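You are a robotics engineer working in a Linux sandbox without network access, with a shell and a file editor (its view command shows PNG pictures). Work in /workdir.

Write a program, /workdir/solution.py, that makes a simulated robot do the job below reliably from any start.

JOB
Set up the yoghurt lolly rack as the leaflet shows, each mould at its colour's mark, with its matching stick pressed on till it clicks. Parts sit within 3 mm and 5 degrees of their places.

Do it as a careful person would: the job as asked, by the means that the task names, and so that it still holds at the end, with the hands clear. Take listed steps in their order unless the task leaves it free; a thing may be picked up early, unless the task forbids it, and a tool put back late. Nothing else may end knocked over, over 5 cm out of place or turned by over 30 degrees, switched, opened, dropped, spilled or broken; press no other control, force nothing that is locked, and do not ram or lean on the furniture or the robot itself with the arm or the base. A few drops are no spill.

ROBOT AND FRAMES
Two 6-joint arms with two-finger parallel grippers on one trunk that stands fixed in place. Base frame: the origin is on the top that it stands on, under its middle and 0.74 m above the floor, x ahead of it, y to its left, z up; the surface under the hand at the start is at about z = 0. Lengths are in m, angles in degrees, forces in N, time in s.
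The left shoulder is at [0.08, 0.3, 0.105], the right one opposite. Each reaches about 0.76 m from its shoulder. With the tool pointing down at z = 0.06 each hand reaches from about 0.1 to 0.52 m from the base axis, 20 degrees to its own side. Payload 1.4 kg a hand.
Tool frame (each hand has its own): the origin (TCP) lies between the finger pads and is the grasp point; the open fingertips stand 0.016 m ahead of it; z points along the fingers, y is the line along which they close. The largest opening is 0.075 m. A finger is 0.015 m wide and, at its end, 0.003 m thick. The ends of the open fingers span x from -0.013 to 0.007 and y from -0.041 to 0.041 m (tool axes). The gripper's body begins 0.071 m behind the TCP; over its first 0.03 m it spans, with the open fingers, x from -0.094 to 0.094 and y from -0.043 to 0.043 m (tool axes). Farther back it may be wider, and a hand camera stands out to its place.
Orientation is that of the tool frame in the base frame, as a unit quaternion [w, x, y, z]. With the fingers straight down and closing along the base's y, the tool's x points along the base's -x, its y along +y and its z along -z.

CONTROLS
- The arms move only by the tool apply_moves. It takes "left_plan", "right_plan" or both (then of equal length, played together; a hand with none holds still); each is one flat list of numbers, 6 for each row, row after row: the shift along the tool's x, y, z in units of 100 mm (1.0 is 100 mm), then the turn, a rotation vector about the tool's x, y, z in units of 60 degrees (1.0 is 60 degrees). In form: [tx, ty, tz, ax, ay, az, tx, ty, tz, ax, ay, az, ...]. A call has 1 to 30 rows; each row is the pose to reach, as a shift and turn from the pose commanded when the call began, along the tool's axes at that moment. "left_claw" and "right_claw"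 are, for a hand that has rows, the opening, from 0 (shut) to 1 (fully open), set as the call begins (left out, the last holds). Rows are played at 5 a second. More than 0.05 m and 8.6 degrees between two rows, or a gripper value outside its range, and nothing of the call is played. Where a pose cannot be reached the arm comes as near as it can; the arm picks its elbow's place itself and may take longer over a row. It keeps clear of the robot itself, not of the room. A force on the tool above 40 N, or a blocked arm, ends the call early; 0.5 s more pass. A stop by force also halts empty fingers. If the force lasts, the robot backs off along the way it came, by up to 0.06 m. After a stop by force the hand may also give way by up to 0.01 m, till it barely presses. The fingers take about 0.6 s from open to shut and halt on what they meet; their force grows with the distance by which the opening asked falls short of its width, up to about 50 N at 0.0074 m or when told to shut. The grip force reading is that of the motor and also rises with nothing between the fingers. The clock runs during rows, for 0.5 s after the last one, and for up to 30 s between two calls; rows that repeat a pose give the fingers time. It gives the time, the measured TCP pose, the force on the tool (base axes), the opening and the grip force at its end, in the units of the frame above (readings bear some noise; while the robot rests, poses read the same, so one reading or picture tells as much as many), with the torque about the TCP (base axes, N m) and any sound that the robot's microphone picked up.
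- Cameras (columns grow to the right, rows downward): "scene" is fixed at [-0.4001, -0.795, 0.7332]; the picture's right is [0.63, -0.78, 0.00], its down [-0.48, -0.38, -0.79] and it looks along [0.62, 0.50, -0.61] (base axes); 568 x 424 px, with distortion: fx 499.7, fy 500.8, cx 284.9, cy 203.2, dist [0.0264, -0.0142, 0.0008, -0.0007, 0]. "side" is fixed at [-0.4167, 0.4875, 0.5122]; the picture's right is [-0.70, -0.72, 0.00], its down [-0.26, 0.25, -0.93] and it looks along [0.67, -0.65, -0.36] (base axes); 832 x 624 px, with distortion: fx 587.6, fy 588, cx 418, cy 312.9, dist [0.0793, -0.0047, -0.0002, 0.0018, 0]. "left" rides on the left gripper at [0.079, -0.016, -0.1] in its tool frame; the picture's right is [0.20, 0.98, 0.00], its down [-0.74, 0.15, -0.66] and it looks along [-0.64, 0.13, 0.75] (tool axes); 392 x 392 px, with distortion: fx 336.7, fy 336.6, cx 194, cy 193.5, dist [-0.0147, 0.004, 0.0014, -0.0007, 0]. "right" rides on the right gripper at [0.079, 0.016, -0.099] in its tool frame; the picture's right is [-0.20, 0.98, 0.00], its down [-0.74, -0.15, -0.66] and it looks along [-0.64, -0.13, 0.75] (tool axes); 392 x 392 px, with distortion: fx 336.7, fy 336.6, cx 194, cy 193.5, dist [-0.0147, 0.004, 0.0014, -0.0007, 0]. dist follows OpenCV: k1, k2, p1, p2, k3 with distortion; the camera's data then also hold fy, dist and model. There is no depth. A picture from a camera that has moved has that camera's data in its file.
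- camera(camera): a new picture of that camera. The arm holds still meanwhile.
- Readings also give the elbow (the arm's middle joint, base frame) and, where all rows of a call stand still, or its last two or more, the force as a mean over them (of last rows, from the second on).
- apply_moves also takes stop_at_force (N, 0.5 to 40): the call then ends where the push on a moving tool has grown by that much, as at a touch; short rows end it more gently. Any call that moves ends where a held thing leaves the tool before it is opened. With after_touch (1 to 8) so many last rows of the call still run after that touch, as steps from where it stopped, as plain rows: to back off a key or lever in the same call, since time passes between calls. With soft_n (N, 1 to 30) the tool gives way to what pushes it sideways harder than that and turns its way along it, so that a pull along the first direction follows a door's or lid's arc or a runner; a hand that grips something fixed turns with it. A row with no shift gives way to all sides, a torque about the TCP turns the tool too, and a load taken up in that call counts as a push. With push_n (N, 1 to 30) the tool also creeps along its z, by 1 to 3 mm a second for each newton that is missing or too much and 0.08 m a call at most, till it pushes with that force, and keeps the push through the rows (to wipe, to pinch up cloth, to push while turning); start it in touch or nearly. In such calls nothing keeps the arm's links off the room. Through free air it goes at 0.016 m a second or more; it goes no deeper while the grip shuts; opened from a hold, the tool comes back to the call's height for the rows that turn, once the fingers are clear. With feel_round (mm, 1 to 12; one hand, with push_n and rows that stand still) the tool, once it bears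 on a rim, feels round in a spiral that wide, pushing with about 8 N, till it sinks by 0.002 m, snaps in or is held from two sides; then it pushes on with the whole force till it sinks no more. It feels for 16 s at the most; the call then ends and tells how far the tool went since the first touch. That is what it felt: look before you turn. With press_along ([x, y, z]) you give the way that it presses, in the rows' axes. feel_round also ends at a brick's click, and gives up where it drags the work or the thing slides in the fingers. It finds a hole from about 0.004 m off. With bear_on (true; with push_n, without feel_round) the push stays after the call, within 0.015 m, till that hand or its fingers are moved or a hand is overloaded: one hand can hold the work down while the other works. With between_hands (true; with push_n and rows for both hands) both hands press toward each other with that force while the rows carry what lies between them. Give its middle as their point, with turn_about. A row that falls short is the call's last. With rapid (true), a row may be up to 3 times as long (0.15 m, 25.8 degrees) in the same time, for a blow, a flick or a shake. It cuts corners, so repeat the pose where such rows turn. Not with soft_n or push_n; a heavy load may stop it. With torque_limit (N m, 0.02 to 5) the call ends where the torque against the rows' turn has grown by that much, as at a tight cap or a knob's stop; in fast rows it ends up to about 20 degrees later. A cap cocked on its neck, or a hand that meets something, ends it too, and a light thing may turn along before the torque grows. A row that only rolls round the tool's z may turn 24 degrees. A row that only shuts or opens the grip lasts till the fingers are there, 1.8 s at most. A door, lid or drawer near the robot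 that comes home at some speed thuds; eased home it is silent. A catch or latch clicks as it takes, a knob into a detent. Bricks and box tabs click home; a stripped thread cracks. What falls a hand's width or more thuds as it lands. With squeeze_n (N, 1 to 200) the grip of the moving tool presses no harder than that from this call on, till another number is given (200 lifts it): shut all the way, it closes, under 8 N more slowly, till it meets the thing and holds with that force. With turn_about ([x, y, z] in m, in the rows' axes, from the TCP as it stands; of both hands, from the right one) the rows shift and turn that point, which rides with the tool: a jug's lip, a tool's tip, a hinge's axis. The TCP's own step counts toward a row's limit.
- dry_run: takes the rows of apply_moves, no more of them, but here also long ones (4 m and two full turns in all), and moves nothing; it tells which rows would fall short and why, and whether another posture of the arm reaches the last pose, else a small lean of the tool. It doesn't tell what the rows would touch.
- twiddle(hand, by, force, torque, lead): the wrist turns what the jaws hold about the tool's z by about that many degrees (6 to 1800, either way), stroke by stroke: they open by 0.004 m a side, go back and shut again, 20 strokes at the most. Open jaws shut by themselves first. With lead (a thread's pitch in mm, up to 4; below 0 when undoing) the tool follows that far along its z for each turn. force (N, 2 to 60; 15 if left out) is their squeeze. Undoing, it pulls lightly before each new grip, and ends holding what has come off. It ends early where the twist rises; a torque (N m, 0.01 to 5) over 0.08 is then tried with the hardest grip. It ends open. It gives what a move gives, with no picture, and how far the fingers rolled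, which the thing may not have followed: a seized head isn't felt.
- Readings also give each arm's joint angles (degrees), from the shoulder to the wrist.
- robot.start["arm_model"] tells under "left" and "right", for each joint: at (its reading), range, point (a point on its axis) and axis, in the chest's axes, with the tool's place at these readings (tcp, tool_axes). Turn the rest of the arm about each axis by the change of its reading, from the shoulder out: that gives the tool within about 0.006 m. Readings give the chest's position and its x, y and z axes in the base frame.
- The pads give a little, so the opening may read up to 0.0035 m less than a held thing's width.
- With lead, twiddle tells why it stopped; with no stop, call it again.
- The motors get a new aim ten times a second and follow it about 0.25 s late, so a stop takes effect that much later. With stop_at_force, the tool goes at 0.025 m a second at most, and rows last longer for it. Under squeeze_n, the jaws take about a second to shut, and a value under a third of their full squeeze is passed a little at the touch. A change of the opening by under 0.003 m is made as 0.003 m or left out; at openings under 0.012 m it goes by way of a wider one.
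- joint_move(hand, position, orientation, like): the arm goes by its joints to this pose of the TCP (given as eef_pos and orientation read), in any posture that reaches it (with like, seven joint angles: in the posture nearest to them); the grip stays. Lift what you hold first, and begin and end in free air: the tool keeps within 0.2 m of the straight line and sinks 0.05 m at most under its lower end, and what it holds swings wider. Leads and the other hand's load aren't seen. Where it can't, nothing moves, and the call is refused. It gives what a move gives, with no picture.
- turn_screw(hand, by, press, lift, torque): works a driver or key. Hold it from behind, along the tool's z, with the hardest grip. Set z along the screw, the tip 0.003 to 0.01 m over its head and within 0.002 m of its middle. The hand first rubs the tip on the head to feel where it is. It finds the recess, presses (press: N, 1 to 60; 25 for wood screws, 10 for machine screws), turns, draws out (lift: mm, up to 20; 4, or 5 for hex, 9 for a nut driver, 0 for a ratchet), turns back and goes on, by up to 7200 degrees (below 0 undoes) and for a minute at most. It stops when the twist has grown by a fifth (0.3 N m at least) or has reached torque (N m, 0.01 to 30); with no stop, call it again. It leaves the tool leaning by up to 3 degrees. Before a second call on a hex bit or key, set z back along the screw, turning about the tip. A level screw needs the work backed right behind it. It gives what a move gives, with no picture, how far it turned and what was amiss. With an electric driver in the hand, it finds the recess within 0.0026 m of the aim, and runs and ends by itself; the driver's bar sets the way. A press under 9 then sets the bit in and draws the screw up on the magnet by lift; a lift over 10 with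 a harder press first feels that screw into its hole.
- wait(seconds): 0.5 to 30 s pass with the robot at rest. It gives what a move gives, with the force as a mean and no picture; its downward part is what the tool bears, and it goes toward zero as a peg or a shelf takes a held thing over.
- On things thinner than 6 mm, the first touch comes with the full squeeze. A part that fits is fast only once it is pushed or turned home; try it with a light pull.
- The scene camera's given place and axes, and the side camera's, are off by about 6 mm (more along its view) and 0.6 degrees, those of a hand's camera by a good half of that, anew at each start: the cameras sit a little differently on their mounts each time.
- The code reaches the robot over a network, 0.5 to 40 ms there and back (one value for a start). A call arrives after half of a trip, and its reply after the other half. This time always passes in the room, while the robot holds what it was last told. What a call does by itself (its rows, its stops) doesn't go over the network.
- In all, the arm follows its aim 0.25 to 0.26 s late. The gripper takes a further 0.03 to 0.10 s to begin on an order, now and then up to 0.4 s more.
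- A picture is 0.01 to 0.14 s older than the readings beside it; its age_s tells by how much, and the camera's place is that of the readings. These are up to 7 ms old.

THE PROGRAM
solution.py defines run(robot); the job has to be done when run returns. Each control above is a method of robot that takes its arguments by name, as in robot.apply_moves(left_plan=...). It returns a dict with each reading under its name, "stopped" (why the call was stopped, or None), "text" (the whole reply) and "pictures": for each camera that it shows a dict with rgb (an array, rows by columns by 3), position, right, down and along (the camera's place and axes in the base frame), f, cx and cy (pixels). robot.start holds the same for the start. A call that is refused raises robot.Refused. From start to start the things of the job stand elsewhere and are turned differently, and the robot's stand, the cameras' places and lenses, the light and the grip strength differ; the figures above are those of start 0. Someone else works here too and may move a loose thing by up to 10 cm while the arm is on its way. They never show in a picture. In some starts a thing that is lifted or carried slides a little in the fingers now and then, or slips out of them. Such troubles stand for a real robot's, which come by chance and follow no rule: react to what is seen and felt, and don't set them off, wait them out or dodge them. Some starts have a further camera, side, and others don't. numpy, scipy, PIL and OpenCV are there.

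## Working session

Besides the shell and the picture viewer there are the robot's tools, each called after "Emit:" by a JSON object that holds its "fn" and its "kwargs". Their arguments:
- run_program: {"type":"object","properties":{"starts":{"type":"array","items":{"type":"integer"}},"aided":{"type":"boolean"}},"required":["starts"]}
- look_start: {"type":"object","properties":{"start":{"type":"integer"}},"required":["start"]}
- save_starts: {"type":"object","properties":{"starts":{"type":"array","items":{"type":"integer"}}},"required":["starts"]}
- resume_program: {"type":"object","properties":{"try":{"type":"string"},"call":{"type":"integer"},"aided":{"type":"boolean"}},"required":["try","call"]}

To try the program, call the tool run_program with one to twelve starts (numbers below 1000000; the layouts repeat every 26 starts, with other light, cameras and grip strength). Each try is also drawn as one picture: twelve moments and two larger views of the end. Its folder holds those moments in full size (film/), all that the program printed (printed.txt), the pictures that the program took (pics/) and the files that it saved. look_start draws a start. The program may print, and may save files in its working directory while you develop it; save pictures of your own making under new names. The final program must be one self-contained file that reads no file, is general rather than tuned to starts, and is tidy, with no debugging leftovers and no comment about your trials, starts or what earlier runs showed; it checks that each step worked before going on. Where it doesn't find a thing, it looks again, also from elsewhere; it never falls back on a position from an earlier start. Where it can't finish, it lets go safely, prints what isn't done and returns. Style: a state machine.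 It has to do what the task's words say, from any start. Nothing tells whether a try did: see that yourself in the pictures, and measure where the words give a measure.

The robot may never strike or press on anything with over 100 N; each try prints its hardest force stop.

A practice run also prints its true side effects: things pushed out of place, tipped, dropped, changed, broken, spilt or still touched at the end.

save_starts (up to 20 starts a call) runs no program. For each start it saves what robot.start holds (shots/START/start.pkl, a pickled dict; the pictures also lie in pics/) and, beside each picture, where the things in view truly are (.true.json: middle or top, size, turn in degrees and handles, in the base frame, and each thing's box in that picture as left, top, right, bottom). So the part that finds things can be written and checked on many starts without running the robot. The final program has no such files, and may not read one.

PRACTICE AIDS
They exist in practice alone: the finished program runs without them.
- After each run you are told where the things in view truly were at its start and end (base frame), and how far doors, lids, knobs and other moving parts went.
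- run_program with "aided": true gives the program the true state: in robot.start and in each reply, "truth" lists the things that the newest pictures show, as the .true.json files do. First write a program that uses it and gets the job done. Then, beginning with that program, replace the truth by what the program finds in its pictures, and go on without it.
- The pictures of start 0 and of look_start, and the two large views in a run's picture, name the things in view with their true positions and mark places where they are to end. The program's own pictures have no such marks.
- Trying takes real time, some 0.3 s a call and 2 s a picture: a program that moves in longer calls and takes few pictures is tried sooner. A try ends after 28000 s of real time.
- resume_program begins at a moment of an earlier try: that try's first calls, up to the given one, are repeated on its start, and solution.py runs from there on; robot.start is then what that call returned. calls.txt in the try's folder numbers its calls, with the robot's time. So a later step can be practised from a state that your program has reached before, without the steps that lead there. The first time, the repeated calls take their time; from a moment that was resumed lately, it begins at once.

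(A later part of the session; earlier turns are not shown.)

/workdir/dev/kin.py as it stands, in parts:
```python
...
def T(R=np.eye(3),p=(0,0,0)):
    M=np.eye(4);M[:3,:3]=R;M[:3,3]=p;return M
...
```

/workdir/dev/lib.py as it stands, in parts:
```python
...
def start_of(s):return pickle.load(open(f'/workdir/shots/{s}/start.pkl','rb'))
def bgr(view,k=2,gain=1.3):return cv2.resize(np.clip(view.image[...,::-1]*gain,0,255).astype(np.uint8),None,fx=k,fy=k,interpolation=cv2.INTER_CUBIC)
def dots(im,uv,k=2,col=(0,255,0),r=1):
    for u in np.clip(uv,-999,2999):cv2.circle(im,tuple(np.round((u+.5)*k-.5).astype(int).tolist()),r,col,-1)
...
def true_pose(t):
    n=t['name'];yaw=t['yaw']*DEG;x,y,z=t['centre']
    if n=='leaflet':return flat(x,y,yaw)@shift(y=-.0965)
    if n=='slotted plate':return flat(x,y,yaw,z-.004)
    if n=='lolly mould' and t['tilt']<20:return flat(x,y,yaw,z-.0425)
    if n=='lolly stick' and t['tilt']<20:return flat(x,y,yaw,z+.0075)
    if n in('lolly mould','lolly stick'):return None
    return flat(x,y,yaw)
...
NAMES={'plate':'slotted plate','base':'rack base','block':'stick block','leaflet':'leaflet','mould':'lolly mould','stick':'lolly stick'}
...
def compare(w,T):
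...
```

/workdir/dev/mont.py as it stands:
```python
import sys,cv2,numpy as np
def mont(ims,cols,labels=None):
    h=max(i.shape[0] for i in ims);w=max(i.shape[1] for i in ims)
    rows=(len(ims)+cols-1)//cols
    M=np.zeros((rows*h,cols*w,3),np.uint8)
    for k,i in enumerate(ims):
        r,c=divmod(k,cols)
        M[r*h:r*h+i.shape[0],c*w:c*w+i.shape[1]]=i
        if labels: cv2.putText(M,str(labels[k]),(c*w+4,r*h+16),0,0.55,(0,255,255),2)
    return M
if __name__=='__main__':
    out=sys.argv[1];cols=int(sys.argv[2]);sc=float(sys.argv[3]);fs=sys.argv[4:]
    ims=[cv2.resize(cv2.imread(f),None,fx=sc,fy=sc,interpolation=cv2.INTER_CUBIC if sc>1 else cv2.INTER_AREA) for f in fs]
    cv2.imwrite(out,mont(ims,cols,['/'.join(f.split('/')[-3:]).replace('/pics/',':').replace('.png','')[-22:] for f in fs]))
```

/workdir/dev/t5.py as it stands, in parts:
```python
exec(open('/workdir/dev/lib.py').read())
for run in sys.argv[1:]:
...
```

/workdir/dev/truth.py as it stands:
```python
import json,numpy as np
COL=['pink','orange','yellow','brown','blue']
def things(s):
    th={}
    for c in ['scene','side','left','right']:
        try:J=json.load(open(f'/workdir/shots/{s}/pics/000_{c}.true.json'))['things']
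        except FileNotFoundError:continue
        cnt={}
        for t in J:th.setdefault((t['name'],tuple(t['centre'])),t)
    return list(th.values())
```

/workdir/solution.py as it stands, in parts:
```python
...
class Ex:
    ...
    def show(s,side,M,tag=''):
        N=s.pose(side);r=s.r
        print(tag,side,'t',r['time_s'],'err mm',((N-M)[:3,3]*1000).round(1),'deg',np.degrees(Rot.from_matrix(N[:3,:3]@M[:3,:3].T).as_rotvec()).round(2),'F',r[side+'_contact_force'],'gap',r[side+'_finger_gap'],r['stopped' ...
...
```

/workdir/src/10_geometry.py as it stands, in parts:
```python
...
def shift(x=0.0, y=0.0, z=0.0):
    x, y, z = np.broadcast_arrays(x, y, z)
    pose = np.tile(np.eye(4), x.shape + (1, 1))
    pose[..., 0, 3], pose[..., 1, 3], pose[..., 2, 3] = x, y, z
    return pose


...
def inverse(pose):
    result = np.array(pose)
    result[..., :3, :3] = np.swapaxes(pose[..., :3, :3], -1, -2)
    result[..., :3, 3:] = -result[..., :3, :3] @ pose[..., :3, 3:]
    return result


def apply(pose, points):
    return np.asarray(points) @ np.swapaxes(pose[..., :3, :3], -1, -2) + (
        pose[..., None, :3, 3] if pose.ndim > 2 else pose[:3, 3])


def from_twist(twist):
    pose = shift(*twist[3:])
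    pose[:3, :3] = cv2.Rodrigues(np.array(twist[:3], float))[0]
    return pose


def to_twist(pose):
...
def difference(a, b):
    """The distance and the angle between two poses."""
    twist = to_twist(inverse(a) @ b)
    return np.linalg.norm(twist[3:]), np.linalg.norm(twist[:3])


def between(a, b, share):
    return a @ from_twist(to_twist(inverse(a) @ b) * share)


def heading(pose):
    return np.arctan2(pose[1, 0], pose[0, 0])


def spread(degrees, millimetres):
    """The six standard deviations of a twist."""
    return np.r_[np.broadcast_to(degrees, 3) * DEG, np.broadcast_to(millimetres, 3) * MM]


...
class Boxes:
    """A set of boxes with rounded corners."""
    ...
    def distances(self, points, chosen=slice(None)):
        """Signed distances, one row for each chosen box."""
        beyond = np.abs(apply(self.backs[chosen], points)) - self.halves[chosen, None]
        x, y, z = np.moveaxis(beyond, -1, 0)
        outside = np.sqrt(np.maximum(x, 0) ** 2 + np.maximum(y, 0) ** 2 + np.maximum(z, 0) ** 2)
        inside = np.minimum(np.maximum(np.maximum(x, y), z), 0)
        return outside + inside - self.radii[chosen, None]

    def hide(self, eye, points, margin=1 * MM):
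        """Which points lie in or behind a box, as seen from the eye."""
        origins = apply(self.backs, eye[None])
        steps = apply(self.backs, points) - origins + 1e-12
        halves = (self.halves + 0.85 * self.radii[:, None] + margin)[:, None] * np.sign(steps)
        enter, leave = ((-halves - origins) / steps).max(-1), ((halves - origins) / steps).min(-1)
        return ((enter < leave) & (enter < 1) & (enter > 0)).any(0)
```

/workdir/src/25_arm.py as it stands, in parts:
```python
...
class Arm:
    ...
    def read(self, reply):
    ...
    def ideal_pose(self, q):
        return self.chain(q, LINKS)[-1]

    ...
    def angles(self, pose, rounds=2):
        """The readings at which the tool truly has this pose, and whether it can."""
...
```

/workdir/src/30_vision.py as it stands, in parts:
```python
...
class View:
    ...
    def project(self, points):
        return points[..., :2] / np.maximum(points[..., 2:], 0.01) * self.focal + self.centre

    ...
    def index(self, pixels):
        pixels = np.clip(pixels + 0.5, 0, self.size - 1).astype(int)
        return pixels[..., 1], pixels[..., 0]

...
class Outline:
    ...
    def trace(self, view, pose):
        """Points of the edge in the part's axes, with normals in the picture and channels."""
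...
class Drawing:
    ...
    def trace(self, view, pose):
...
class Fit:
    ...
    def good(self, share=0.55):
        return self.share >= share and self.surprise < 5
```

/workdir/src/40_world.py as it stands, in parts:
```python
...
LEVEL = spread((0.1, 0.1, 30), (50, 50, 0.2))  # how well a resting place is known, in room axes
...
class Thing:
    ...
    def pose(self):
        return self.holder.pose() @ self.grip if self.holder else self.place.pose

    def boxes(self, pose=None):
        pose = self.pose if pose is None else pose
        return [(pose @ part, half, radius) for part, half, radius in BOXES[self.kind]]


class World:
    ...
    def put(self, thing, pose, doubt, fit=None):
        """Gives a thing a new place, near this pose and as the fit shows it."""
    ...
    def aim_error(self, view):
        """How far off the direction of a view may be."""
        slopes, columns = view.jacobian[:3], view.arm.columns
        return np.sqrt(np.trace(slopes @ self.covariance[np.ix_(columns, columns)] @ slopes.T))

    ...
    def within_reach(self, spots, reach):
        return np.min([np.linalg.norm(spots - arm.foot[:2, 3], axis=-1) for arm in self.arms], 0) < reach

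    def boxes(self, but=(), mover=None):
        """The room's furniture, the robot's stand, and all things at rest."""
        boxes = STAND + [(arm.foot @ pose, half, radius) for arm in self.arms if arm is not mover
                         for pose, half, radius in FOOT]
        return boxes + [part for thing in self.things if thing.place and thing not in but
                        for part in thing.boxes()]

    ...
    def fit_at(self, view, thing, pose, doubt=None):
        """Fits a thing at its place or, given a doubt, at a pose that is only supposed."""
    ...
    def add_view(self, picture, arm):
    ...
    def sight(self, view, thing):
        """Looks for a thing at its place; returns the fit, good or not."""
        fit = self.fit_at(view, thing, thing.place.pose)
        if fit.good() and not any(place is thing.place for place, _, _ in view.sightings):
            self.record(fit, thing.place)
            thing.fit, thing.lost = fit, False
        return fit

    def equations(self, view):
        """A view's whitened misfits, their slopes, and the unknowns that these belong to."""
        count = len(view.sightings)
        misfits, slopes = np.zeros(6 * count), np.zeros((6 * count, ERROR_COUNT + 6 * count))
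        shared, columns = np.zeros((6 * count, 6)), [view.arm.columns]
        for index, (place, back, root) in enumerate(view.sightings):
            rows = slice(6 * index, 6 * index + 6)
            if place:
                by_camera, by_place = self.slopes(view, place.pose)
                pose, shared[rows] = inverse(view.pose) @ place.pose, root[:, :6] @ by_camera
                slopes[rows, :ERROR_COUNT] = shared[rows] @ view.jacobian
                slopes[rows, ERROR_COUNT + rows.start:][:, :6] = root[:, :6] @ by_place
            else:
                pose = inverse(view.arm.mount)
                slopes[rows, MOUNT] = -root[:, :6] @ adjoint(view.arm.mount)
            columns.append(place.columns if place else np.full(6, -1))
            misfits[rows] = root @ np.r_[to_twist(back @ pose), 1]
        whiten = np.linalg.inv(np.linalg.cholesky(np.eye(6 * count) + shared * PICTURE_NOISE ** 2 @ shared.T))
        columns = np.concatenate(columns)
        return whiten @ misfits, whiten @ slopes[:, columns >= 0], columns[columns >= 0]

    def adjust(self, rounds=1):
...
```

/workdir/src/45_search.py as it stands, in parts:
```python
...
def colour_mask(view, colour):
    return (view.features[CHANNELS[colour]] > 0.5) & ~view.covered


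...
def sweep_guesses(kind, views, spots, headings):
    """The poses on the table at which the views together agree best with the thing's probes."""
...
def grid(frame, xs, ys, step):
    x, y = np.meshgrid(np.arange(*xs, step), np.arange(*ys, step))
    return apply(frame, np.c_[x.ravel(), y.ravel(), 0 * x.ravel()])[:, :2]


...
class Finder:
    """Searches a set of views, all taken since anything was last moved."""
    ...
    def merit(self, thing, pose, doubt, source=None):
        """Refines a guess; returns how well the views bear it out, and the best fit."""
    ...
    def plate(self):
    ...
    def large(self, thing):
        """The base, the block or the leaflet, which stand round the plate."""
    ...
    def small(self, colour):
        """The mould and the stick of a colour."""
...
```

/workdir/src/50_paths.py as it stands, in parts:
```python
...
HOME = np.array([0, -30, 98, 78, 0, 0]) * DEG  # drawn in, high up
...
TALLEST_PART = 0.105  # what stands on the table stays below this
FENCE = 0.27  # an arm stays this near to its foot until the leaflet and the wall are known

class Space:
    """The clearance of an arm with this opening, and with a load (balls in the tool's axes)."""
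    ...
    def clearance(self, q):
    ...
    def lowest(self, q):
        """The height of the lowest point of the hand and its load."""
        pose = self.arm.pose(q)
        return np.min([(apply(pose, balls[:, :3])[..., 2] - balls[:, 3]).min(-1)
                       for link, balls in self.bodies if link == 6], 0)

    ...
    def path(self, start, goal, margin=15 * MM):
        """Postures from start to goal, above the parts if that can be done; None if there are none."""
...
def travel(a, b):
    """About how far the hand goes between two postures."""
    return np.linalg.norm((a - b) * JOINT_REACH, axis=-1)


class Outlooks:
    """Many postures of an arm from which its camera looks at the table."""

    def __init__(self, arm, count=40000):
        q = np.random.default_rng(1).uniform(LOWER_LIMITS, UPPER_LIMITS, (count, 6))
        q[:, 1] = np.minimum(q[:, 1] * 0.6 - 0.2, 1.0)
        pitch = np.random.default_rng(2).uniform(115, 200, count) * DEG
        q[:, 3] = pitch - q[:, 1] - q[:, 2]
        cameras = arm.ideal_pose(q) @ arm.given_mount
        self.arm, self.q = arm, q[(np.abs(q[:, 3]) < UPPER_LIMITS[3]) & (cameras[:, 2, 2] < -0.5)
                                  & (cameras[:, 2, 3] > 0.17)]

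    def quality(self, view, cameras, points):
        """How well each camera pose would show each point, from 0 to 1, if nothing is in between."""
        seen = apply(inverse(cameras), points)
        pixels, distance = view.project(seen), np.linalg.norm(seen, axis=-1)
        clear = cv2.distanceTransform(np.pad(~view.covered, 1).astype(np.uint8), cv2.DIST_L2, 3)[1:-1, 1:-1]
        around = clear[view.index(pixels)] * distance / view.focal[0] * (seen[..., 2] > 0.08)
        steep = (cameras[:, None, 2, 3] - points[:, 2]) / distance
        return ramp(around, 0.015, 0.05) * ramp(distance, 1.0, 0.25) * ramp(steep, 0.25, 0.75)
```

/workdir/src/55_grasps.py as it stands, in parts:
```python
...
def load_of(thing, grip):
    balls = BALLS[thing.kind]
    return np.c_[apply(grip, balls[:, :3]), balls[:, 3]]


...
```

```bash
cd /workdir && cat > src/60_motion.py <<'E'


# --------------------------------------------------------------------------
# Moving the arms and taking pictures.
# --------------------------------------------------------------------------

ROW_SHIFT, ROW_TURN, MOST_ROWS = 0.04, 7 * DEG, 30
BUMP = 25.0  # N: a push that no move through free air should meet


class Trouble(Exception):
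    """A step did not go as planned."""


class Driver:
    def __init__(self, robot, world):
        self.robot, self.world = robot, world
        self.outlooks = {arm: Outlooks(arm) for arm in world.arms}
        self.latest = {}

    def play(self, arm, poses, **options):
        """Plays rows that lead through these poses, given as the motors would read them."""
        rows = [to_twist(inverse(arm.reading) @ pose) for pose in poses]
        plan = [float(number) for row in rows for number in np.r_[row[3:] * 10, row[:3] / (60 * DEG)]]
        reply = self.robot.apply_moves(**{arm.side + "_plan": plan}, **options)
        arm.read(reply)
        return reply

    def grip(self, arm, gap, squeeze=200):
        return self.play(arm, [arm.reading] * (5 if gap else 8), squeeze_n=squeeze,
                         **{arm.side + "_claw": float(min(gap / OPEN, 1))})

    def follow(self, arm, route, pace=1.0):
        """Moves through these postures, easing in and out of each."""
        poses = []
        for a, b in zip(route, route[1:]):
            fine = arm.ideal_pose(np.linspace(a, b, 25))
            lengths = np.r_[0, np.cumsum([max(np.divide(difference(*pair), (ROW_SHIFT, ROW_TURN))) + 1e-9
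                                          for pair in zip(fine, fine[1:])])]
            steps = np.r_[0.5, np.ones(int(lengths[-1] / pace)), 0.5]
            shares = np.interp(np.cumsum(steps) / steps.sum(), lengths / lengths[-1], np.linspace(0, 1, 25))
            poses += list(arm.ideal_pose(a + shares[:, None] * (b - a)))
        poses.append(poses[-1])
        for first in range(0, len(poses), MOST_ROWS):
            if first:
                arm.reading = poses[first - 1]
            reply = self.play(arm, poses[first:first + MOST_ROWS])
            if reply["stopped"]:
                raise Trouble(f"the {arm.side} arm stopped: {reply['stopped']}")

    def space(self, arm, **options):
        load = load_of(arm.held, arm.held.grip) if arm.held else None
        return Space(self.world, arm, arm.gap, load, **options)

    def go(self, arm, q):
        """Goes to a posture by a clear path, for which the other arm may have to make way."""
        if travel(arm.q, q) < 2 * MM:
            return
        other = next(other for other in self.world.arms if other is not arm)
        space = self.space(arm)
        route = space.path(arm.q, q) if space.clearance(q[None])[0] > 0 else None
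        if route is None and not other.held:
            self.park(other)
            route = self.space(arm).path(arm.q, q)
        if route is None:
            raise Trouble(f"no way for the {arm.side} arm")
        self.follow(arm, route, 0.7 if arm.held else 1.0)

    def park(self, arm):
        """Draws an arm in and turns it away from the other."""
        space, away = self.space(arm), np.sign(arm.foot[1, 3])
        postures = np.array([np.r_[away * swing * DEG, HOME[1:]] for swing in (25, 0, 50, -25)])
        q = postures[np.minimum(space.clearance(postures), 15 * MM).argmax()]
        route = space.path(arm.q, q) if travel(arm.q, q) > 0.02 else None
        if route:
            self.follow(arm, route)

    def slide(self, arm, pose, step=8 * MM, **options):
        """Moves the tool straight to a pose near by."""
        here = arm.pose()
        distance, angle = difference(here, pose)
        count = min(int(max(distance / step, angle / (3 * DEG))) + 1, MOST_ROWS - 1)
        q, _ = arm.angles(np.array([between(here, pose, share) for share in np.arange(count + 1) / count]), 3)
        poses = list(arm.ideal_pose(q[1:] + arm.q - q[0]))
        return self.play(arm, poses + poses[-1:], **options)

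    def settle(self, arm, pose, tolerance=0.7 * MM):
        """Slides to a pose in free air, and corrects for the joints' friction."""
        for _ in range(4):
            distance, angle = difference(arm.pose(), pose)
            if distance < tolerance and angle < tolerance / 0.12:
                break
            if self.slide(arm, pose)["stopped"]:
                raise Trouble(f"the {arm.side} hand met something")

    def look(self, arm):
        """Takes a picture, and fits all known things that it should show."""
        world = self.world
        view = world.add_view(self.robot.camera(camera=arm.side)["pictures"][arm.side], arm)
        arm.q, arm.reading = view.q, arm.ideal_pose(view.q)
        self.latest[arm] = view
        world.update(view)
        return view

    def shown(self, view, camera, points, blockers):
        """How well a camera in this pose shows each of the points."""
        quality = Outlooks.quality(view, camera[None], points)[0]
        return quality * ~blockers.hide(camera[:3, 3], points)

    def look_at(self, arms, points, needs, but=()):
        """Takes the picture that shows the needed points best; returns it and how well it does."""
        blockers, options = Boxes(self.world.boxes(but)), []
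        wanted = np.argsort(-needs * (1 + np.random.default_rng(0).random(len(needs))))[:160]
        for arm in arms:
            q = self.outlooks[arm].q
            cameras = arm.pose(q) @ arm.mount
            effort = 1 + 0.7 * travel(q, arm.q)
            gains = Outlooks.quality(self.latest[arm], cameras, points[wanted]) @ needs[wanted] / effort
            order, space = np.argsort(-gains)[:1500], self.space(arm, alone=True)
            order = order[(space.clearance(q[order]) > 15 * MM) & (space.lowest(q[order]) > TALLEST_PART + 0.02)]
            options += [(self.shown(self.latest[arm], cameras[index], points, blockers) @ needs / effort[index],
                         arm, q[index]) for index in order[:20]]
        for _, arm, q in sorted(options, key=lambda option: -option[0])[:6]:
            if self.space(arm, alone=True).path(arm.q, q):
                self.go(arm, q)
                view = self.look(arm)
                return view, self.shown(view, view.pose, points, blockers)
        raise Trouble("no posture to look from")
E
python - <<'E'
p='/workdir/src/50_paths.py';s=open(p).read()
s=s.replace('    def quality(self, view, cameras, points):','    @staticmethod\n    def quality(view, cameras, points):')
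open(p,'w').write(s)
p='/workdir/src/40_world.py';s=open(p).read()
s=s.replace('''    def equations(self, view):''','''    def update(self, view):
        """Fits the things at rest that a new view should show."""
        for thing in self.things:
            if thing.place and thing.model and self.sight(view, thing).good():
                if self.aim_error(view) > 0.7 * DEG:
                    self.adjust(2)
        if view.sightings:
            self.adjust()

    def equations(self, view):''')
open(p,'w').write(s)
E
cat > dev/hooks.py <<'E'


# ---- development only ----
import pickle, time, traceback, os
class Logged:
    def __init__(s, robot):
        s.robot, s.start, s.log = robot, robot.start, [('start', {}, robot.start)]
    def __getattr__(s, name):
        f = getattr(s.robot, name)
        if not callable(f) or isinstance(f, type): return f
        def call(**k):
            r = f(**k); c = dict(r)
            c['pictures'] = {n: {**p, 'rgb': cv2.imencode('.png', np.ascontiguousarray(p['rgb']))[1]} for n, p in r.get('pictures', {}).items()}
            s.log.append((name, k, c)); return r
        return call
    def save(s): pickle.dump(s.log, open('log.pkl', 'wb'))
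_run = run
def run(robot):
    r = Logged(robot); t = time.time(); c = time.process_time()
    try: _run(r)
    except Exception: print(traceback.format_exc()[-900:])
    finally:
        r.save(); print('calls', len(r.log), 'pics', sum(n == 'camera' for n, _, _ in r.log), 'wall %.0f cpu %.0f' % (time.time() - t, time.process_time() - c))
E
cat > build.py <<'E'
import glob,sys
parts=sorted(glob.glob('/workdir/src/*.py'))+sys.argv[1:]
open('/workdir/solution.py','w').write(''.join(open(p).read() for p in parts))
E
cat > dev/x_survey.py <<'E'

def run(robot):
    w=World(robot.start);d=Driver(robot,w)
    for arm in w.arms:d.look(arm)
    for arm in w.arms:d.follow(arm,[arm.q,np.r_[0,HOME[1:]]])
    spots=grid(shift(),(-0.1,0.8),(-0.9,0.9),0.06);spots=spots[w.within_reach(spots,0.72)]
    P=np.c_[spots,np.full(len(spots),.03)];needs=np.ones(len(P))
    for i in range(16):
        v,q=d.look_at([w.arms[i%2]],P,needs);needs*=1-.8*q
    print(needs.mean())
E
cat > dev/t6.py <<'E'
exec(open('/workdir/dev/lib.py').read())
def true_world(s):
    w=World(start_of(s));T=true_things(s)
    for th in(w.plate,w.base,w.block,w.leaflet):w.put(th,true_pose([t for t in T if t['name']==NAMES[th.kind]][0]),LEVEL)
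    return w
for s in range(26):
    w=true_world(s);B=Boxes(w.leaflet.boxes())
    print(s,[(B.distances(a.foot[None,:3,3]+[[0,0,.14],[0,0,.25]]).min(1)[[0,2]]).round(2).tolist() for a in w.arms],end='; ')
a=w.arms[0];w.leaflet.place=None;sp=Space(w,a,.075);t=time.time();O=Outlooks(a);print(len(O.q),time.time()-t);t=time.time();c=sp.clearance(O.q);print((c>.015).sum(),time.time()-t,sp.clearance(HOME[None]),sp.lowest(HOME[None]))
E
python dev/t6.py
```

```text
0 [[0.6, 0.62], [0.44, 0.61]]; 1 [[0.45, 0.58], [0.44, 0.62]]; 2 [[0.57, 0.6], [0.42, 0.6]]; 3 [[0.39, 0.24], [0.51, 0.69]]; 4 [[0.44, 0.62], [0.48, 0.6]]; 5 [[0.6, 0.62], [0.45, 0.62]]; 6 [[0.46, 0.63], [0.45, 0.62]]; 7 [[0.55, 0.63], [0.45, 0.63]]; 8 [[0.47, 0.52], [0.38, 0.56]]; 9 [[0.43, 0.61], [0.56, 0.57]]; 10 [[0.5, 0.64], [0.43, 0.6]]; 11 [[0.37, 0.29], [0.51, 0.69]]; 12 [[0.56, 0.61], [0.42, 0.6]]; 13 [[0.36, 0.25], [0.51, 0.69]]; 14 [[0.48, 0.6], [0.38, 0.55]]; 15 [[0.45, 0.58], [0.44, 0.62]]; 16 [[0.37, 0.55], [0.47, 0.53]]; 17 [[0.46, 0.56], [0.4, 0.58]]; 18 [[0.43, 0.61], [0.51, 0.63]]; 19 [[0.56, 0.64], [0.44, 0.61]]; 20 [[0.57, 0.6], [0.44, 0.62]]; 21 [[0.4, 0.58], [0.4, 0.55]]; 22 [[0.49, 0.59], [0.45, 0.63]]; 23 [[0.56, 0.6], [0.45, 0.62]]; 24 [[0.55, 0.62], [0.43, 0.6]]; 25 [[0.3, 0.28], [0.53, 0.71]]; 3886 0.06790471076965332
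491 0.06021857261657715 [0.03] [0.236]
```

```bash
cd /workdir && python - <<'E'
p='/workdir/src/50_paths.py';s=open(p).read()
s=s.replace('FENCE = 0.27','FENCE = 0.245')
a=s.index('    def __init__(self, arm, count=40000)');b=s.index('    @staticmethod')
s=s[:a]+'''    def __init__(self, world, arm):
        random = np.random.default_rng(1)
        q = random.uniform(LOWER_LIMITS, UPPER_LIMITS, (150000, 6))
        q[:, 1] = random.uniform(-55, 55, len(q)) * DEG
        q[:, 3] = random.uniform(115, 200, len(q)) * DEG - q[:, 1] - q[:, 2]
        q = q[np.abs(q[:, 3]) < UPPER_LIMITS[3]]
        cameras = arm.ideal_pose(q) @ arm.given_mount
        q = q[(cameras[:, 2, 2] < -0.5) & (cameras[:, 2, 3] > 0.17)]
        self.fenced = q[Space(world, arm, OPEN, alone=True).clearance(q) > 15 * MM]
        self.free = np.vstack([self.fenced[:1000], q[:5000]])

'''+s[b:]
open(p,'w').write(s)
p='/workdir/src/60_motion.py';s=open(p).read()
s=s.replace('Outlooks(arm) for','Outlooks(world, arm) for').replace('q = self.outlooks[arm].q','q = self.outlooks[arm].free if self.world.leaflet.place else self.outlooks[arm].fenced')
open(p,'w').write(s)
E
cat > dev/fake.py <<'E'
class Dummy:
    "ideal robot that returns the start pictures: for trying the planning offline"
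    def __init__(s,start):
        s.start=start;s.r=dict(start);s.arms={n:Arm(n,start) for n in('left','right')};s.pose={n:a.reading for n,a in s.arms.items()};s.n=0
    def apply_moves(s,**k):
        for n in s.pose:
            if n+'_plan' in k:
                R=np.reshape(k[n+'_plan'],(-1,6));assert len(R)<=30;P=[s.pose[n]]+[s.pose[n]@from_twist(np.r_[r[3:]*60*DEG,r[:3]/10]) for r in R];s.n+=len(R)
                for a,b in zip(P,P[1:]):d=difference(a,b);assert d[0]<.05 and d[1]<8.6*DEG,d
                s.pose[n]=P[-1];tw=to_twist(P[-1])[:3];an=np.linalg.norm(tw);s.r[n+'_orientation']=[np.cos(an/2),*(tw/an*np.sin(an/2))];s.r[n+'_eef_pos']=P[-1][:3,3]
        return s.r
    def camera(s,camera):
        C=s.pose[camera]@s.arms[camera].given_mount;return {'pictures':{camera:{**s.start['pictures'][camera],'position':C[:3,3],'right':C[:3,0],'down':C[:3,1],'along':C[:3,2]}}}
E
cat > dev/t7.py <<'E'
exec(open('/workdir/dev/lib.py').read());exec(open('/workdir/dev/fake.py').read());exec(open('/workdir/dev/x_survey.py').read())
t=time.time();r=Dummy(start_of(3));run(r);print(r.n,time.time()-t)
w=World(start_of(3));o=Outlooks(w,w.arms[0]);print(len(o.fenced),len(o.free))
E
python dev/t7.py && python build.py dev/x_survey.py dev/hooks.py; df -h /workdir | tail -1; rm -f tmp/pnp*.pkl tmp/cal*.pkl
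```

```text
0.4923812887183148
261 2.363754987716675
749 5749
/dev/vda        252G  2.2G   79G   3% /
```

Emit:
{"fn": "run_program", "kwargs": {"starts": [0,3,10,11]}}

```text
start 0: the program ran to its end; ended at 66 s after 39 calls; force stops 0; side effects: none; picture: runs/008_start0/film.png
truly, at the start (base frame, m): rack base middle [0.29, -0.263, 0.033], turned -89.0 degrees; slotted plate middle [0.41, -0.217, 0.018], turned -90.0 degrees; lolly mould middle [0.257, 0.053, 0.043], turned -67.0 degrees; lolly mould middle [0.301, 0.147, 0.043], turned -140.0 degrees; lolly mould middle [0.183, -0.044, 0.043], turned -51.0 degrees; lolly mould middle [0.437, 0.005, 0.043], turned 173.0 degrees; lolly mould middle [0.43, 0.11, 0.043], turned -94.0 degrees; lolly stick middle [0.344, -0.507, 0.055], turned -88.0 degrees; lolly stick middle [0.075, -0.49, 0.018], turned 147.0 degrees; lolly stick middle [0.187, -0.693, 0.018], turned 67.0 degrees; lolly stick middle [0.177, -0.436, 0.018], turned -171.0 degrees; lolly stick middle [0.414, -0.505, 0.055], turned -88.0 degrees; plate rest middle [0.41, -0.217, 0.007], turned -90.0 degrees; leaflet middle [0.569, -0.316, 0.133], turned -91.0 degrees; stick block middle [0.346, -0.552, 0.028], turned -88.0 degrees
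truly, at the end (base frame, m): rack base middle [0.29, -0.263, 0.033], turned -89.0 degrees; slotted plate middle [0.41, -0.217, 0.018], turned -90.0 degrees; lolly mould middle [0.257, 0.053, 0.043], turned -67.0 degrees; lolly mould middle [0.301, 0.147, 0.043], turned -140.0 degrees; lolly mould middle [0.183, -0.044, 0.043], turned -51.0 degrees; lolly mould middle [0.437, 0.005, 0.043], turned 173.0 degrees; lolly mould middle [0.43, 0.11, 0.043], turned -94.0 degrees; lolly stick middle [0.344, -0.507, 0.055], turned -88.0 degrees; lolly stick middle [0.075, -0.49, 0.018], turned 147.0 degrees; lolly stick middle [0.187, -0.693, 0.018], turned 67.0 degrees; lolly stick middle [0.177, -0.436, 0.018], turned -171.0 degrees; lolly stick middle [0.414, -0.505, 0.055], turned -88.0 degrees
0.49231363969096886
calls 40 pics 18 wall 63 cpu 3

start 3: the program ran to its end; ended at 65 s after 39 calls; force stops 0; side effects: none; picture: runs/008_start3/film.png
truly, at the start (base frame, m): rack base middle [0.335, -0.341, 0.033], turned 64.0 degrees; slotted plate middle [0.474, -0.119, 0.018], turned -46.0 degrees; lolly mould middle [0.097, -0.152, 0.043], turned -103.0 degrees; lolly mould middle [0.114, 0.001, 0.043], turned 82.0 degrees; lolly mould middle [0.298, -0.093, 0.043], turned -2.0 degrees; lolly mould middle [0.205, 0.053, 0.043], turned 74.0 degrees; lolly mould middle [0.287, 0.039, 0.043], turned 92.0 degrees; lolly stick middle [0.672, -0.324, 0.055], turned -63.0 degrees; lolly stick middle [0.461, -0.481, 0.018], turned -127.0 degrees; lolly stick middle [0.75, -0.423, 0.054], turned -143.0 degrees; lolly stick middle [0.583, -0.547, 0.018], turned -148.0 degrees; lolly stick middle [0.735, -0.292, 0.055], turned -63.0 degrees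; plate rest middle [0.474, -0.119, 0.007], turned -46.0 degrees; stick block middle [0.693, -0.364, 0.028], turned -63.0 degrees; leaflet middle [0.592, 0.009, 0.133], turned -42.0 degrees
truly, at the end (base frame, m): rack base middle [0.335, -0.341, 0.033], turned 64.0 degrees; slotted plate middle [0.474, -0.119, 0.018], turned -46.0 degrees; lolly mould middle [0.097, -0.152, 0.043], turned -103.0 degrees; lolly mould middle [0.114, 0.001, 0.043], turned 82.0 degrees; lolly mould middle [0.298, -0.093, 0.043], turned -2.0 degrees; lolly mould middle [0.205, 0.053, 0.043], turned 74.0 degrees; lolly mould middle [0.287, 0.039, 0.043], turned 92.0 degrees; lolly stick middle [0.672, -0.324, 0.055], turned -63.0 degrees; lolly stick middle [0.461, -0.481, 0.018], turned -127.0 degrees; lolly stick middle [0.75, -0.423, 0.054], turned -143.0 degrees; lolly stick middle [0.583, -0.547, 0.018], turned -148.0 degrees; lolly stick middle [0.735, -0.292, 0.055], turned -63.0 degrees
0.4964445935496234
calls 40 pics 18 wall 63 cpu 3

start 10: the program ran to its end; ended at 56 s after 37 calls; force stops 0; side effects: none; picture: runs/008_start10/film.png
truly, at the start (base frame, m): rack base middle [0.196, -0.186, 0.033], turned -90.0 degrees; slotted plate middle [0.329, -0.052, 0.018], turned -89.0 degrees; lolly mould middle [0.157, 0.173, 0.012], turned 51.0 degrees; lolly mould middle [0.47, 0.177, 0.043], turned 178.0 degrees; lolly mould middle [0.101, 0.006, 0.043], turned -110.0 degrees; lolly mould middle [0.159, 0.083, 0.043], turned 41.0 degrees; lolly mould middle [0.42, 0.037, 0.043], turned 121.0 degrees; lolly stick middle [0.328, -0.343, 0.014], turned -47.0 degrees; lolly stick middle [0.22, -0.425, 0.055], turned -90.0 degrees;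 lolly stick middle [0.338, -0.655, 0.021], turned 175.0 degrees; lolly stick middle [0.107, -0.473, 0.018], turned 48.0 degrees; lolly stick middle [0.453, -0.402, 0.018], turned 97.0 degrees; stick block middle [0.29, -0.47, 0.028], turned -90.0 degrees; leaflet middle [0.571, -0.137, 0.133], turned -94.0 degrees; plate rest middle [0.329, -0.052, 0.007], turned -89.0 degrees
truly, at the end (base frame, m): rack base middle [0.196, -0.186, 0.033], turned -90.0 degrees; slotted plate middle [0.329, -0.052, 0.018], turned -89.0 degrees; lolly mould middle [0.157, 0.173, 0.012], turned 51.0 degrees; lolly mould middle [0.47, 0.177, 0.043], turned 178.0 degrees; lolly mould middle [0.101, 0.006, 0.043], turned -110.0 degrees; lolly mould middle [0.159, 0.083, 0.043], turned 41.0 degrees; lolly mould middle [0.42, 0.037, 0.043], turned 121.0 degrees; lolly stick middle [0.328, -0.343, 0.014], turned -47.0 degrees; lolly stick middle [0.22, -0.425, 0.055], turned -90.0 degrees; lolly stick middle [0.338, -0.655, 0.021], turned 175.0 degrees; lolly stick middle [0.107, -0.473, 0.018], turned 48.0 degrees; lolly stick middle [0.453, -0.402, 0.018], turned 97.0 degrees; plate rest middle [0.329, -0.052, 0.007], turned -89.0 degrees
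0.5008532168232239
calls 38 pics 18 wall 55 cpu 3

start 11: the program ran to its end; ended at 57 s after 37 calls; force stops 0; side effects: none; picture: runs/008_start11/film.png
truly, at the start (base frame, m): rack base middle [0.264, -0.268, 0.033], turned 119.0 degrees; slotted plate middle [0.442, -0.134, 0.018], turned -38.0 degrees; lolly mould middle [0.006, 0.139, 0.043], turned -24.0 degrees; lolly mould middle [0.113, 0.138, 0.043], turned -165.0 degrees; lolly mould middle [0.104, -0.07, 0.043], turned -136.0 degrees; lolly mould middle [0.174, -0.021, 0.043], turned 110.0 degrees; lolly mould middle [0.276, 0.155, 0.043], turned 40.0 degrees; lolly stick middle [0.576, -0.378, 0.055], turned -45.0 degrees; lolly stick middle [0.507, -0.456, 0.053], turned -60.0 degrees; lolly stick middle [0.698, -0.508, 0.018], turned -59.0 degrees; lolly stick middle [0.494, -0.594, 0.018], turned -141.0 degrees; lolly stick middle [0.756, -0.24, 0.018], turned -127.0 degrees; plate rest middle [0.442, -0.134, 0.007], turned -38.0 degrees; stick block middle [0.608, -0.41, 0.028], turned -45.0 degrees; leaflet middle [0.566, 0.018, 0.133], turned -48.0 degrees
truly, at the end (base frame, m): rack base middle [0.264, -0.268, 0.033], turned 119.0 degrees; slotted plate middle [0.442, -0.134, 0.018], turned -38.0 degrees; lolly mould middle [0.006, 0.139, 0.043], turned -24.0 degrees; lolly mould middle [0.113, 0.138, 0.043], turned -165.0 degrees; lolly mould middle [0.104, -0.07, 0.043], turned -136.0 degrees; lolly mould middle [0.174, -0.021, 0.043], turned 110.0 degrees; lolly mould middle [0.276, 0.155, 0.043], turned 40.0 degrees; lolly stick middle [0.576, -0.378, 0.055], turned -45.0 degrees; lolly stick middle [0.507, -0.456, 0.053], turned -60.0 degrees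; lolly stick middle [0.698, -0.508, 0.018], turned -59.0 degrees; lolly stick middle [0.494, -0.594, 0.018], turned -141.0 degrees; lolly stick middle [0.756, -0.24, 0.018], turned -127.0 degrees; plate rest middle [0.442, -0.134, 0.007], turned -38.0 degrees
0.4910450509682937
calls 38 pics 18 wall 57 cpu 3
```

```bash
cd /workdir && rm -f tmp/*.png; ls -l --time-style=full-iso runs/008_*/log.pkl | cut -c30-; cat >> dev/lib.py <<'E'
def load_log(run):
    L=pickle.load(open(f'/workdir/runs/{run}/log.pkl','rb'))
    for n,k,r in L[1:]:
        for p in r['pictures'].values():p['rgb']=cv2.imdecode(p['rgb'],1)
    return L
def views_of(run,w=None):
    L=load_log(run);w=w or World(L[0][2]);V=[]
    for n,k,r in L[1:]:
        if n=='camera':
            a=w.arms[k['camera']=='right'];V.append(w.add_view(r['pictures'][a.side],a))
        else:
            for a in w.arms:
                if a.side+'_plan' in k:a.read(r)
    return w,V
def overlay(w,v,k=1.0):
    im=bgr(v,k)
    for th in w.things:
        if (th.place or th.holder) and th.model:
            Z=inverse(v.pose)@th.pose
            if apply(Z,th.model.corners)[:,2].max()>.05:
                P=apply(Z,th.model.trace(v,Z)[0]);P=P[P[:,2]>.03];dots(im,v.project(P),k,(0,255,0) if any(p is th.place for p,_,_ in v.sightings) else(0,0,255),0)
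    return im
E
cat > dev/t5.py <<'E'
exec(open('/workdir/dev/lib.py').read())
for run in sys.argv[1:]:
    s=int(run.split('start')[1])%26;w,V=views_of(run)
    f=Finder(w,V);t=[time.time()]
    f.plate();t.append(time.time())
    if w.plate.place:
      for th in(w.leaflet,w.base,w.block):f.large(th);t.append(time.time())
      for c in COLOURS:f.small(c);t.append(time.time())
    print(run,len(V),np.diff(t).round(1),compare(w,true_things(s)))
cv2.imwrite('/workdir/tmp/a.png',mont([overlay(w,v) for v in V],6,range(len(V))))
E
python dev/t5.py 008_start{3,10,11,0}
```

```text
673 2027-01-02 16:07:57.282002594 +0000 runs/008_start0/log.pkl
709 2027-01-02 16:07:49.151978351 +0000 runs/008_start10/log.pkl
280 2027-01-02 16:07:50.743978419 +0000 runs/008_start11/log.pkl
012 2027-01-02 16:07:57.283978694 +0000 runs/008_start3/log.pkl
008_start3 18 [2.2 1.3 3.5 4.9 0.4 0.7 0.4 0.5 0.4] shift [0.002 0.005] scale 0.996 orange mould:MISSING
008_start10 18 [2.8 1.9 2.8 5.1 0.4 1.1 0.8 0.5 0.6] shift [-0.009 -0.   ] scale 1.000 orange mould:MISSING yellow mould:MISSING pink mould:[4. 2. 1.] yaw5 tilt6/88 brown mould:[ 2.  5. -1.] yaw1 tilt0/0
008_start11 18 [3.1 1.5 2.5 4.5 0.4 0.5 0.3 0.6 0.4] shift [-0.003  0.007] scale 0.996 base:MISSING brown mould:MISSING orange stick:MISSING yellow stick:MISSING
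008_start0 18 [2.6 1.8 2.8 5.  0.4 0.2 0.5 0.6 0.5] shift [-0.006 -0.005] scale 0.998 base:MISSING orange stick:MISSING orange mould:[-3. -3. -1.] yaw3 tilt0/0
```

View /workdir/tmp/a.png

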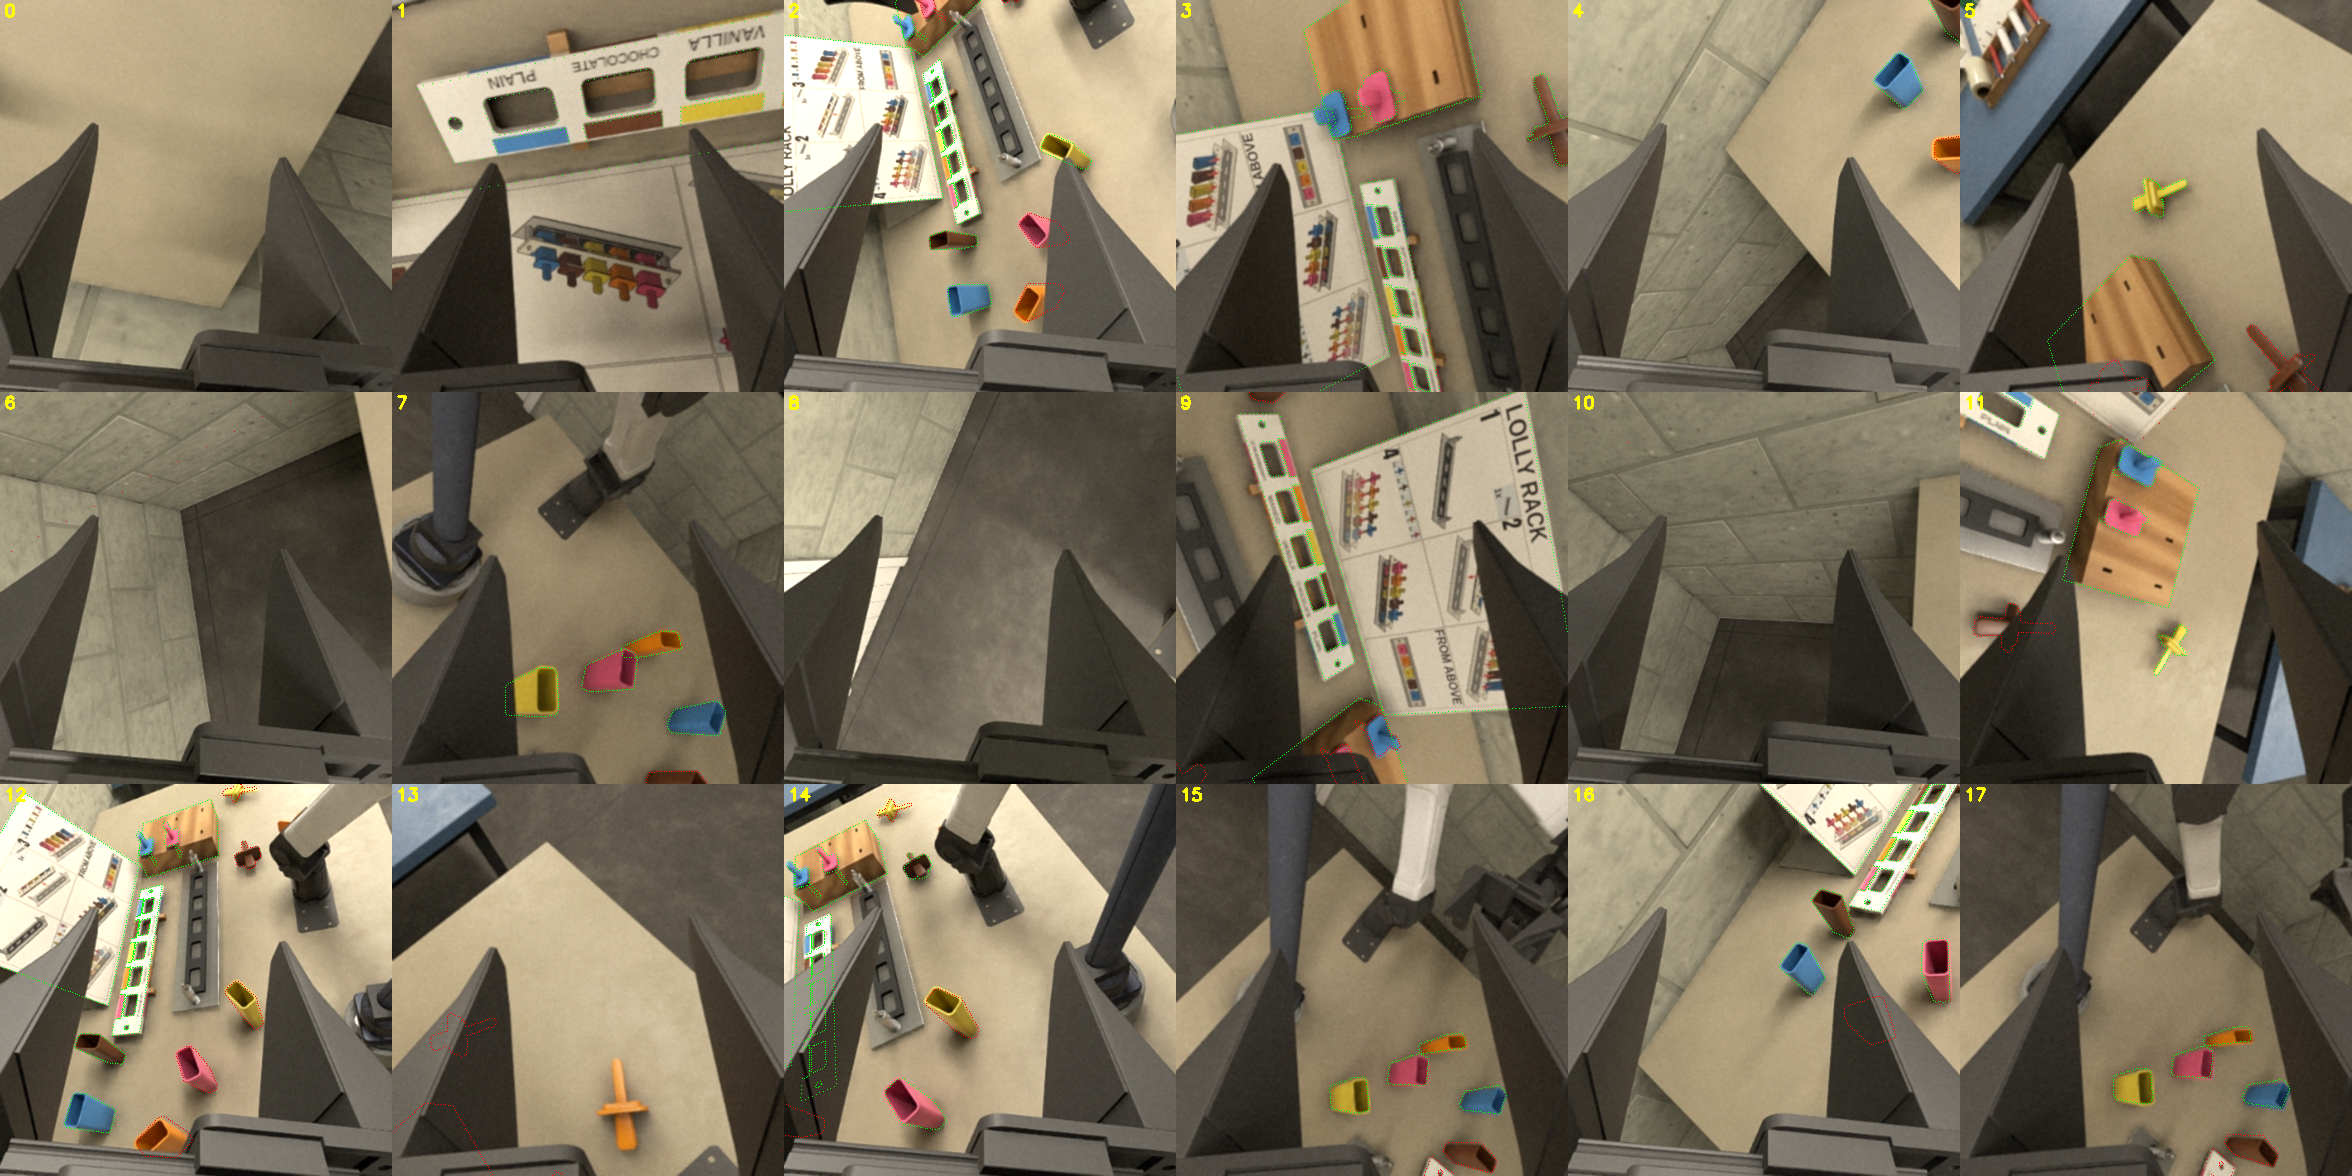

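```bash
cd /workdir && rm -f tmp/*.png; cat > dev/t8.py <<'E'
exec(open('/workdir/dev/lib.py').read())
ims=[]
for run in sys.argv[1:]:
    s=int(run.split('start')[1])%26;w,V=views_of(run)
    f=Finder(w,V);f.plate();f.large(w.leaflet);T=true_pose([t for t in true_things(s) if t['name']=='rack base'][0])
    for p in sweep_guesses('base',V,grid(w.plate.pose,(-0.3, 0.3), (-0.4, 0.1), 0.008), np.arange(0, 180, 4) * DEG):
        m,ft=f.merit(w.base,p,LEVEL);print(run,(p[:2,3]-T[:2,3]).round(3),round((heading(p)-heading(T))/DEG),'merit',round(m,1),ft.count,ft.share,ft.surprise)
    print([(x.count,round(x.share,2),round(x.surprise,1)) for x in [w.fit_at(v,w.base,T,np.minimum(LEVEL,spread(7,7))) for v in V] if x.count>15])
    V.sort(key=lambda v:-sum(min((colour_mask(v,c)).sum(),600) for c in COLOURS))
    for v in V[:3]:
        pal=np.array([(180,105,255),(0,128,255),(0,255,255),(30,40,110),(255,120,0)],np.float32);m=np.einsum('chw,cd->hwd',v.features[:5],pal);m=m+(1-v.features[:5].max(0))[...,None]*v.features[5][...,None]*[90,140,90]
        ims+=[bgr(v,1),np.clip(m,0,255).astype(np.uint8)]
cv2.imwrite('/workdir/tmp/a.png',mont(ims,6))
E
python dev/t8.py 008_start{10,11,0}
```

```text
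008_start10 [ 0.132 -0.103] 178 merit 0 167 0.20958083832335328 2.2694924838562724
008_start10 [0.066 0.208] 126 merit 0 205 0.12682926829268293 1.6311013963755017
008_start10 [-0.005  0.064] 182 merit 50.3 218 0.8899082568807339 0.652436192544898
008_start10 [-0.013  0.016] 178 merit 109.4 258 0.9263565891472868 2.2480997398055766
[(np.int64(258), np.float64(0.94), np.float64(0.7)), (np.int64(23), np.float64(1.0), np.float64(0.7)), (np.int64(265), np.float64(0.89), np.float64(0.7)), (np.int64(265), np.float64(0.91), np.float64(0.9)), (np.int64(56), np.float64(0.79), np.float64(0.9))]
008_start11 [0.164 0.159] 25 merit 0 0 0.0 0.0
008_start11 [0.221 0.115] 25 merit 10.4 55 0.8 1.5938447389279298
008_start11 [0.283 0.037] -7 merit 0 190 0.20526315789473684 1.859361213608941
008_start11 [0.107 0.203] 25 merit -14.3 136 0.6176470588235294 1.7616374008305993
[(np.int64(265), np.float64(0.97), np.float64(0.8)), (np.int64(26), np.float64(1.0), np.float64(0.8)), (np.int64(45), np.float64(0.98), np.float64(0.8)), (np.int64(264), np.float64(0.95), np.float64(1.3)), (np.int64(79), np.float64(1.0), np.float64(1.0)), (np.int64(173), np.float64(0.92), np.float64(0.9))]
008_start0 [0.11 0.  ] 177 merit 0 0 0.0 0.0
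008_start0 [0.112 0.064] 181 merit 0 0 0.0 0.0
008_start0 [ 0.134 -0.016] 133 merit 0 102 0.17647058823529413 2.123987781042526
008_start0 [ 0.083 -0.111] 137 merit 0 156 0.17307692307692307 1.2843477683160756
[(np.int64(265), np.float64(0.88), np.float64(2.2)), (np.int64(150), np.float64(0.89), np.float64(2.5)), (np.int64(102), np.float64(1.0), np.float64(2.3)), (np.int64(67), np.float64(0.99), np.float64(2.4)), (np.int64(265), np.float64(0.89), np.float64(2.4)), (np.int64(135), np.float64(0.41), np.float64(1.3)), (np.int64(75), np.float64(0.07), np.float64(4.0))]
```

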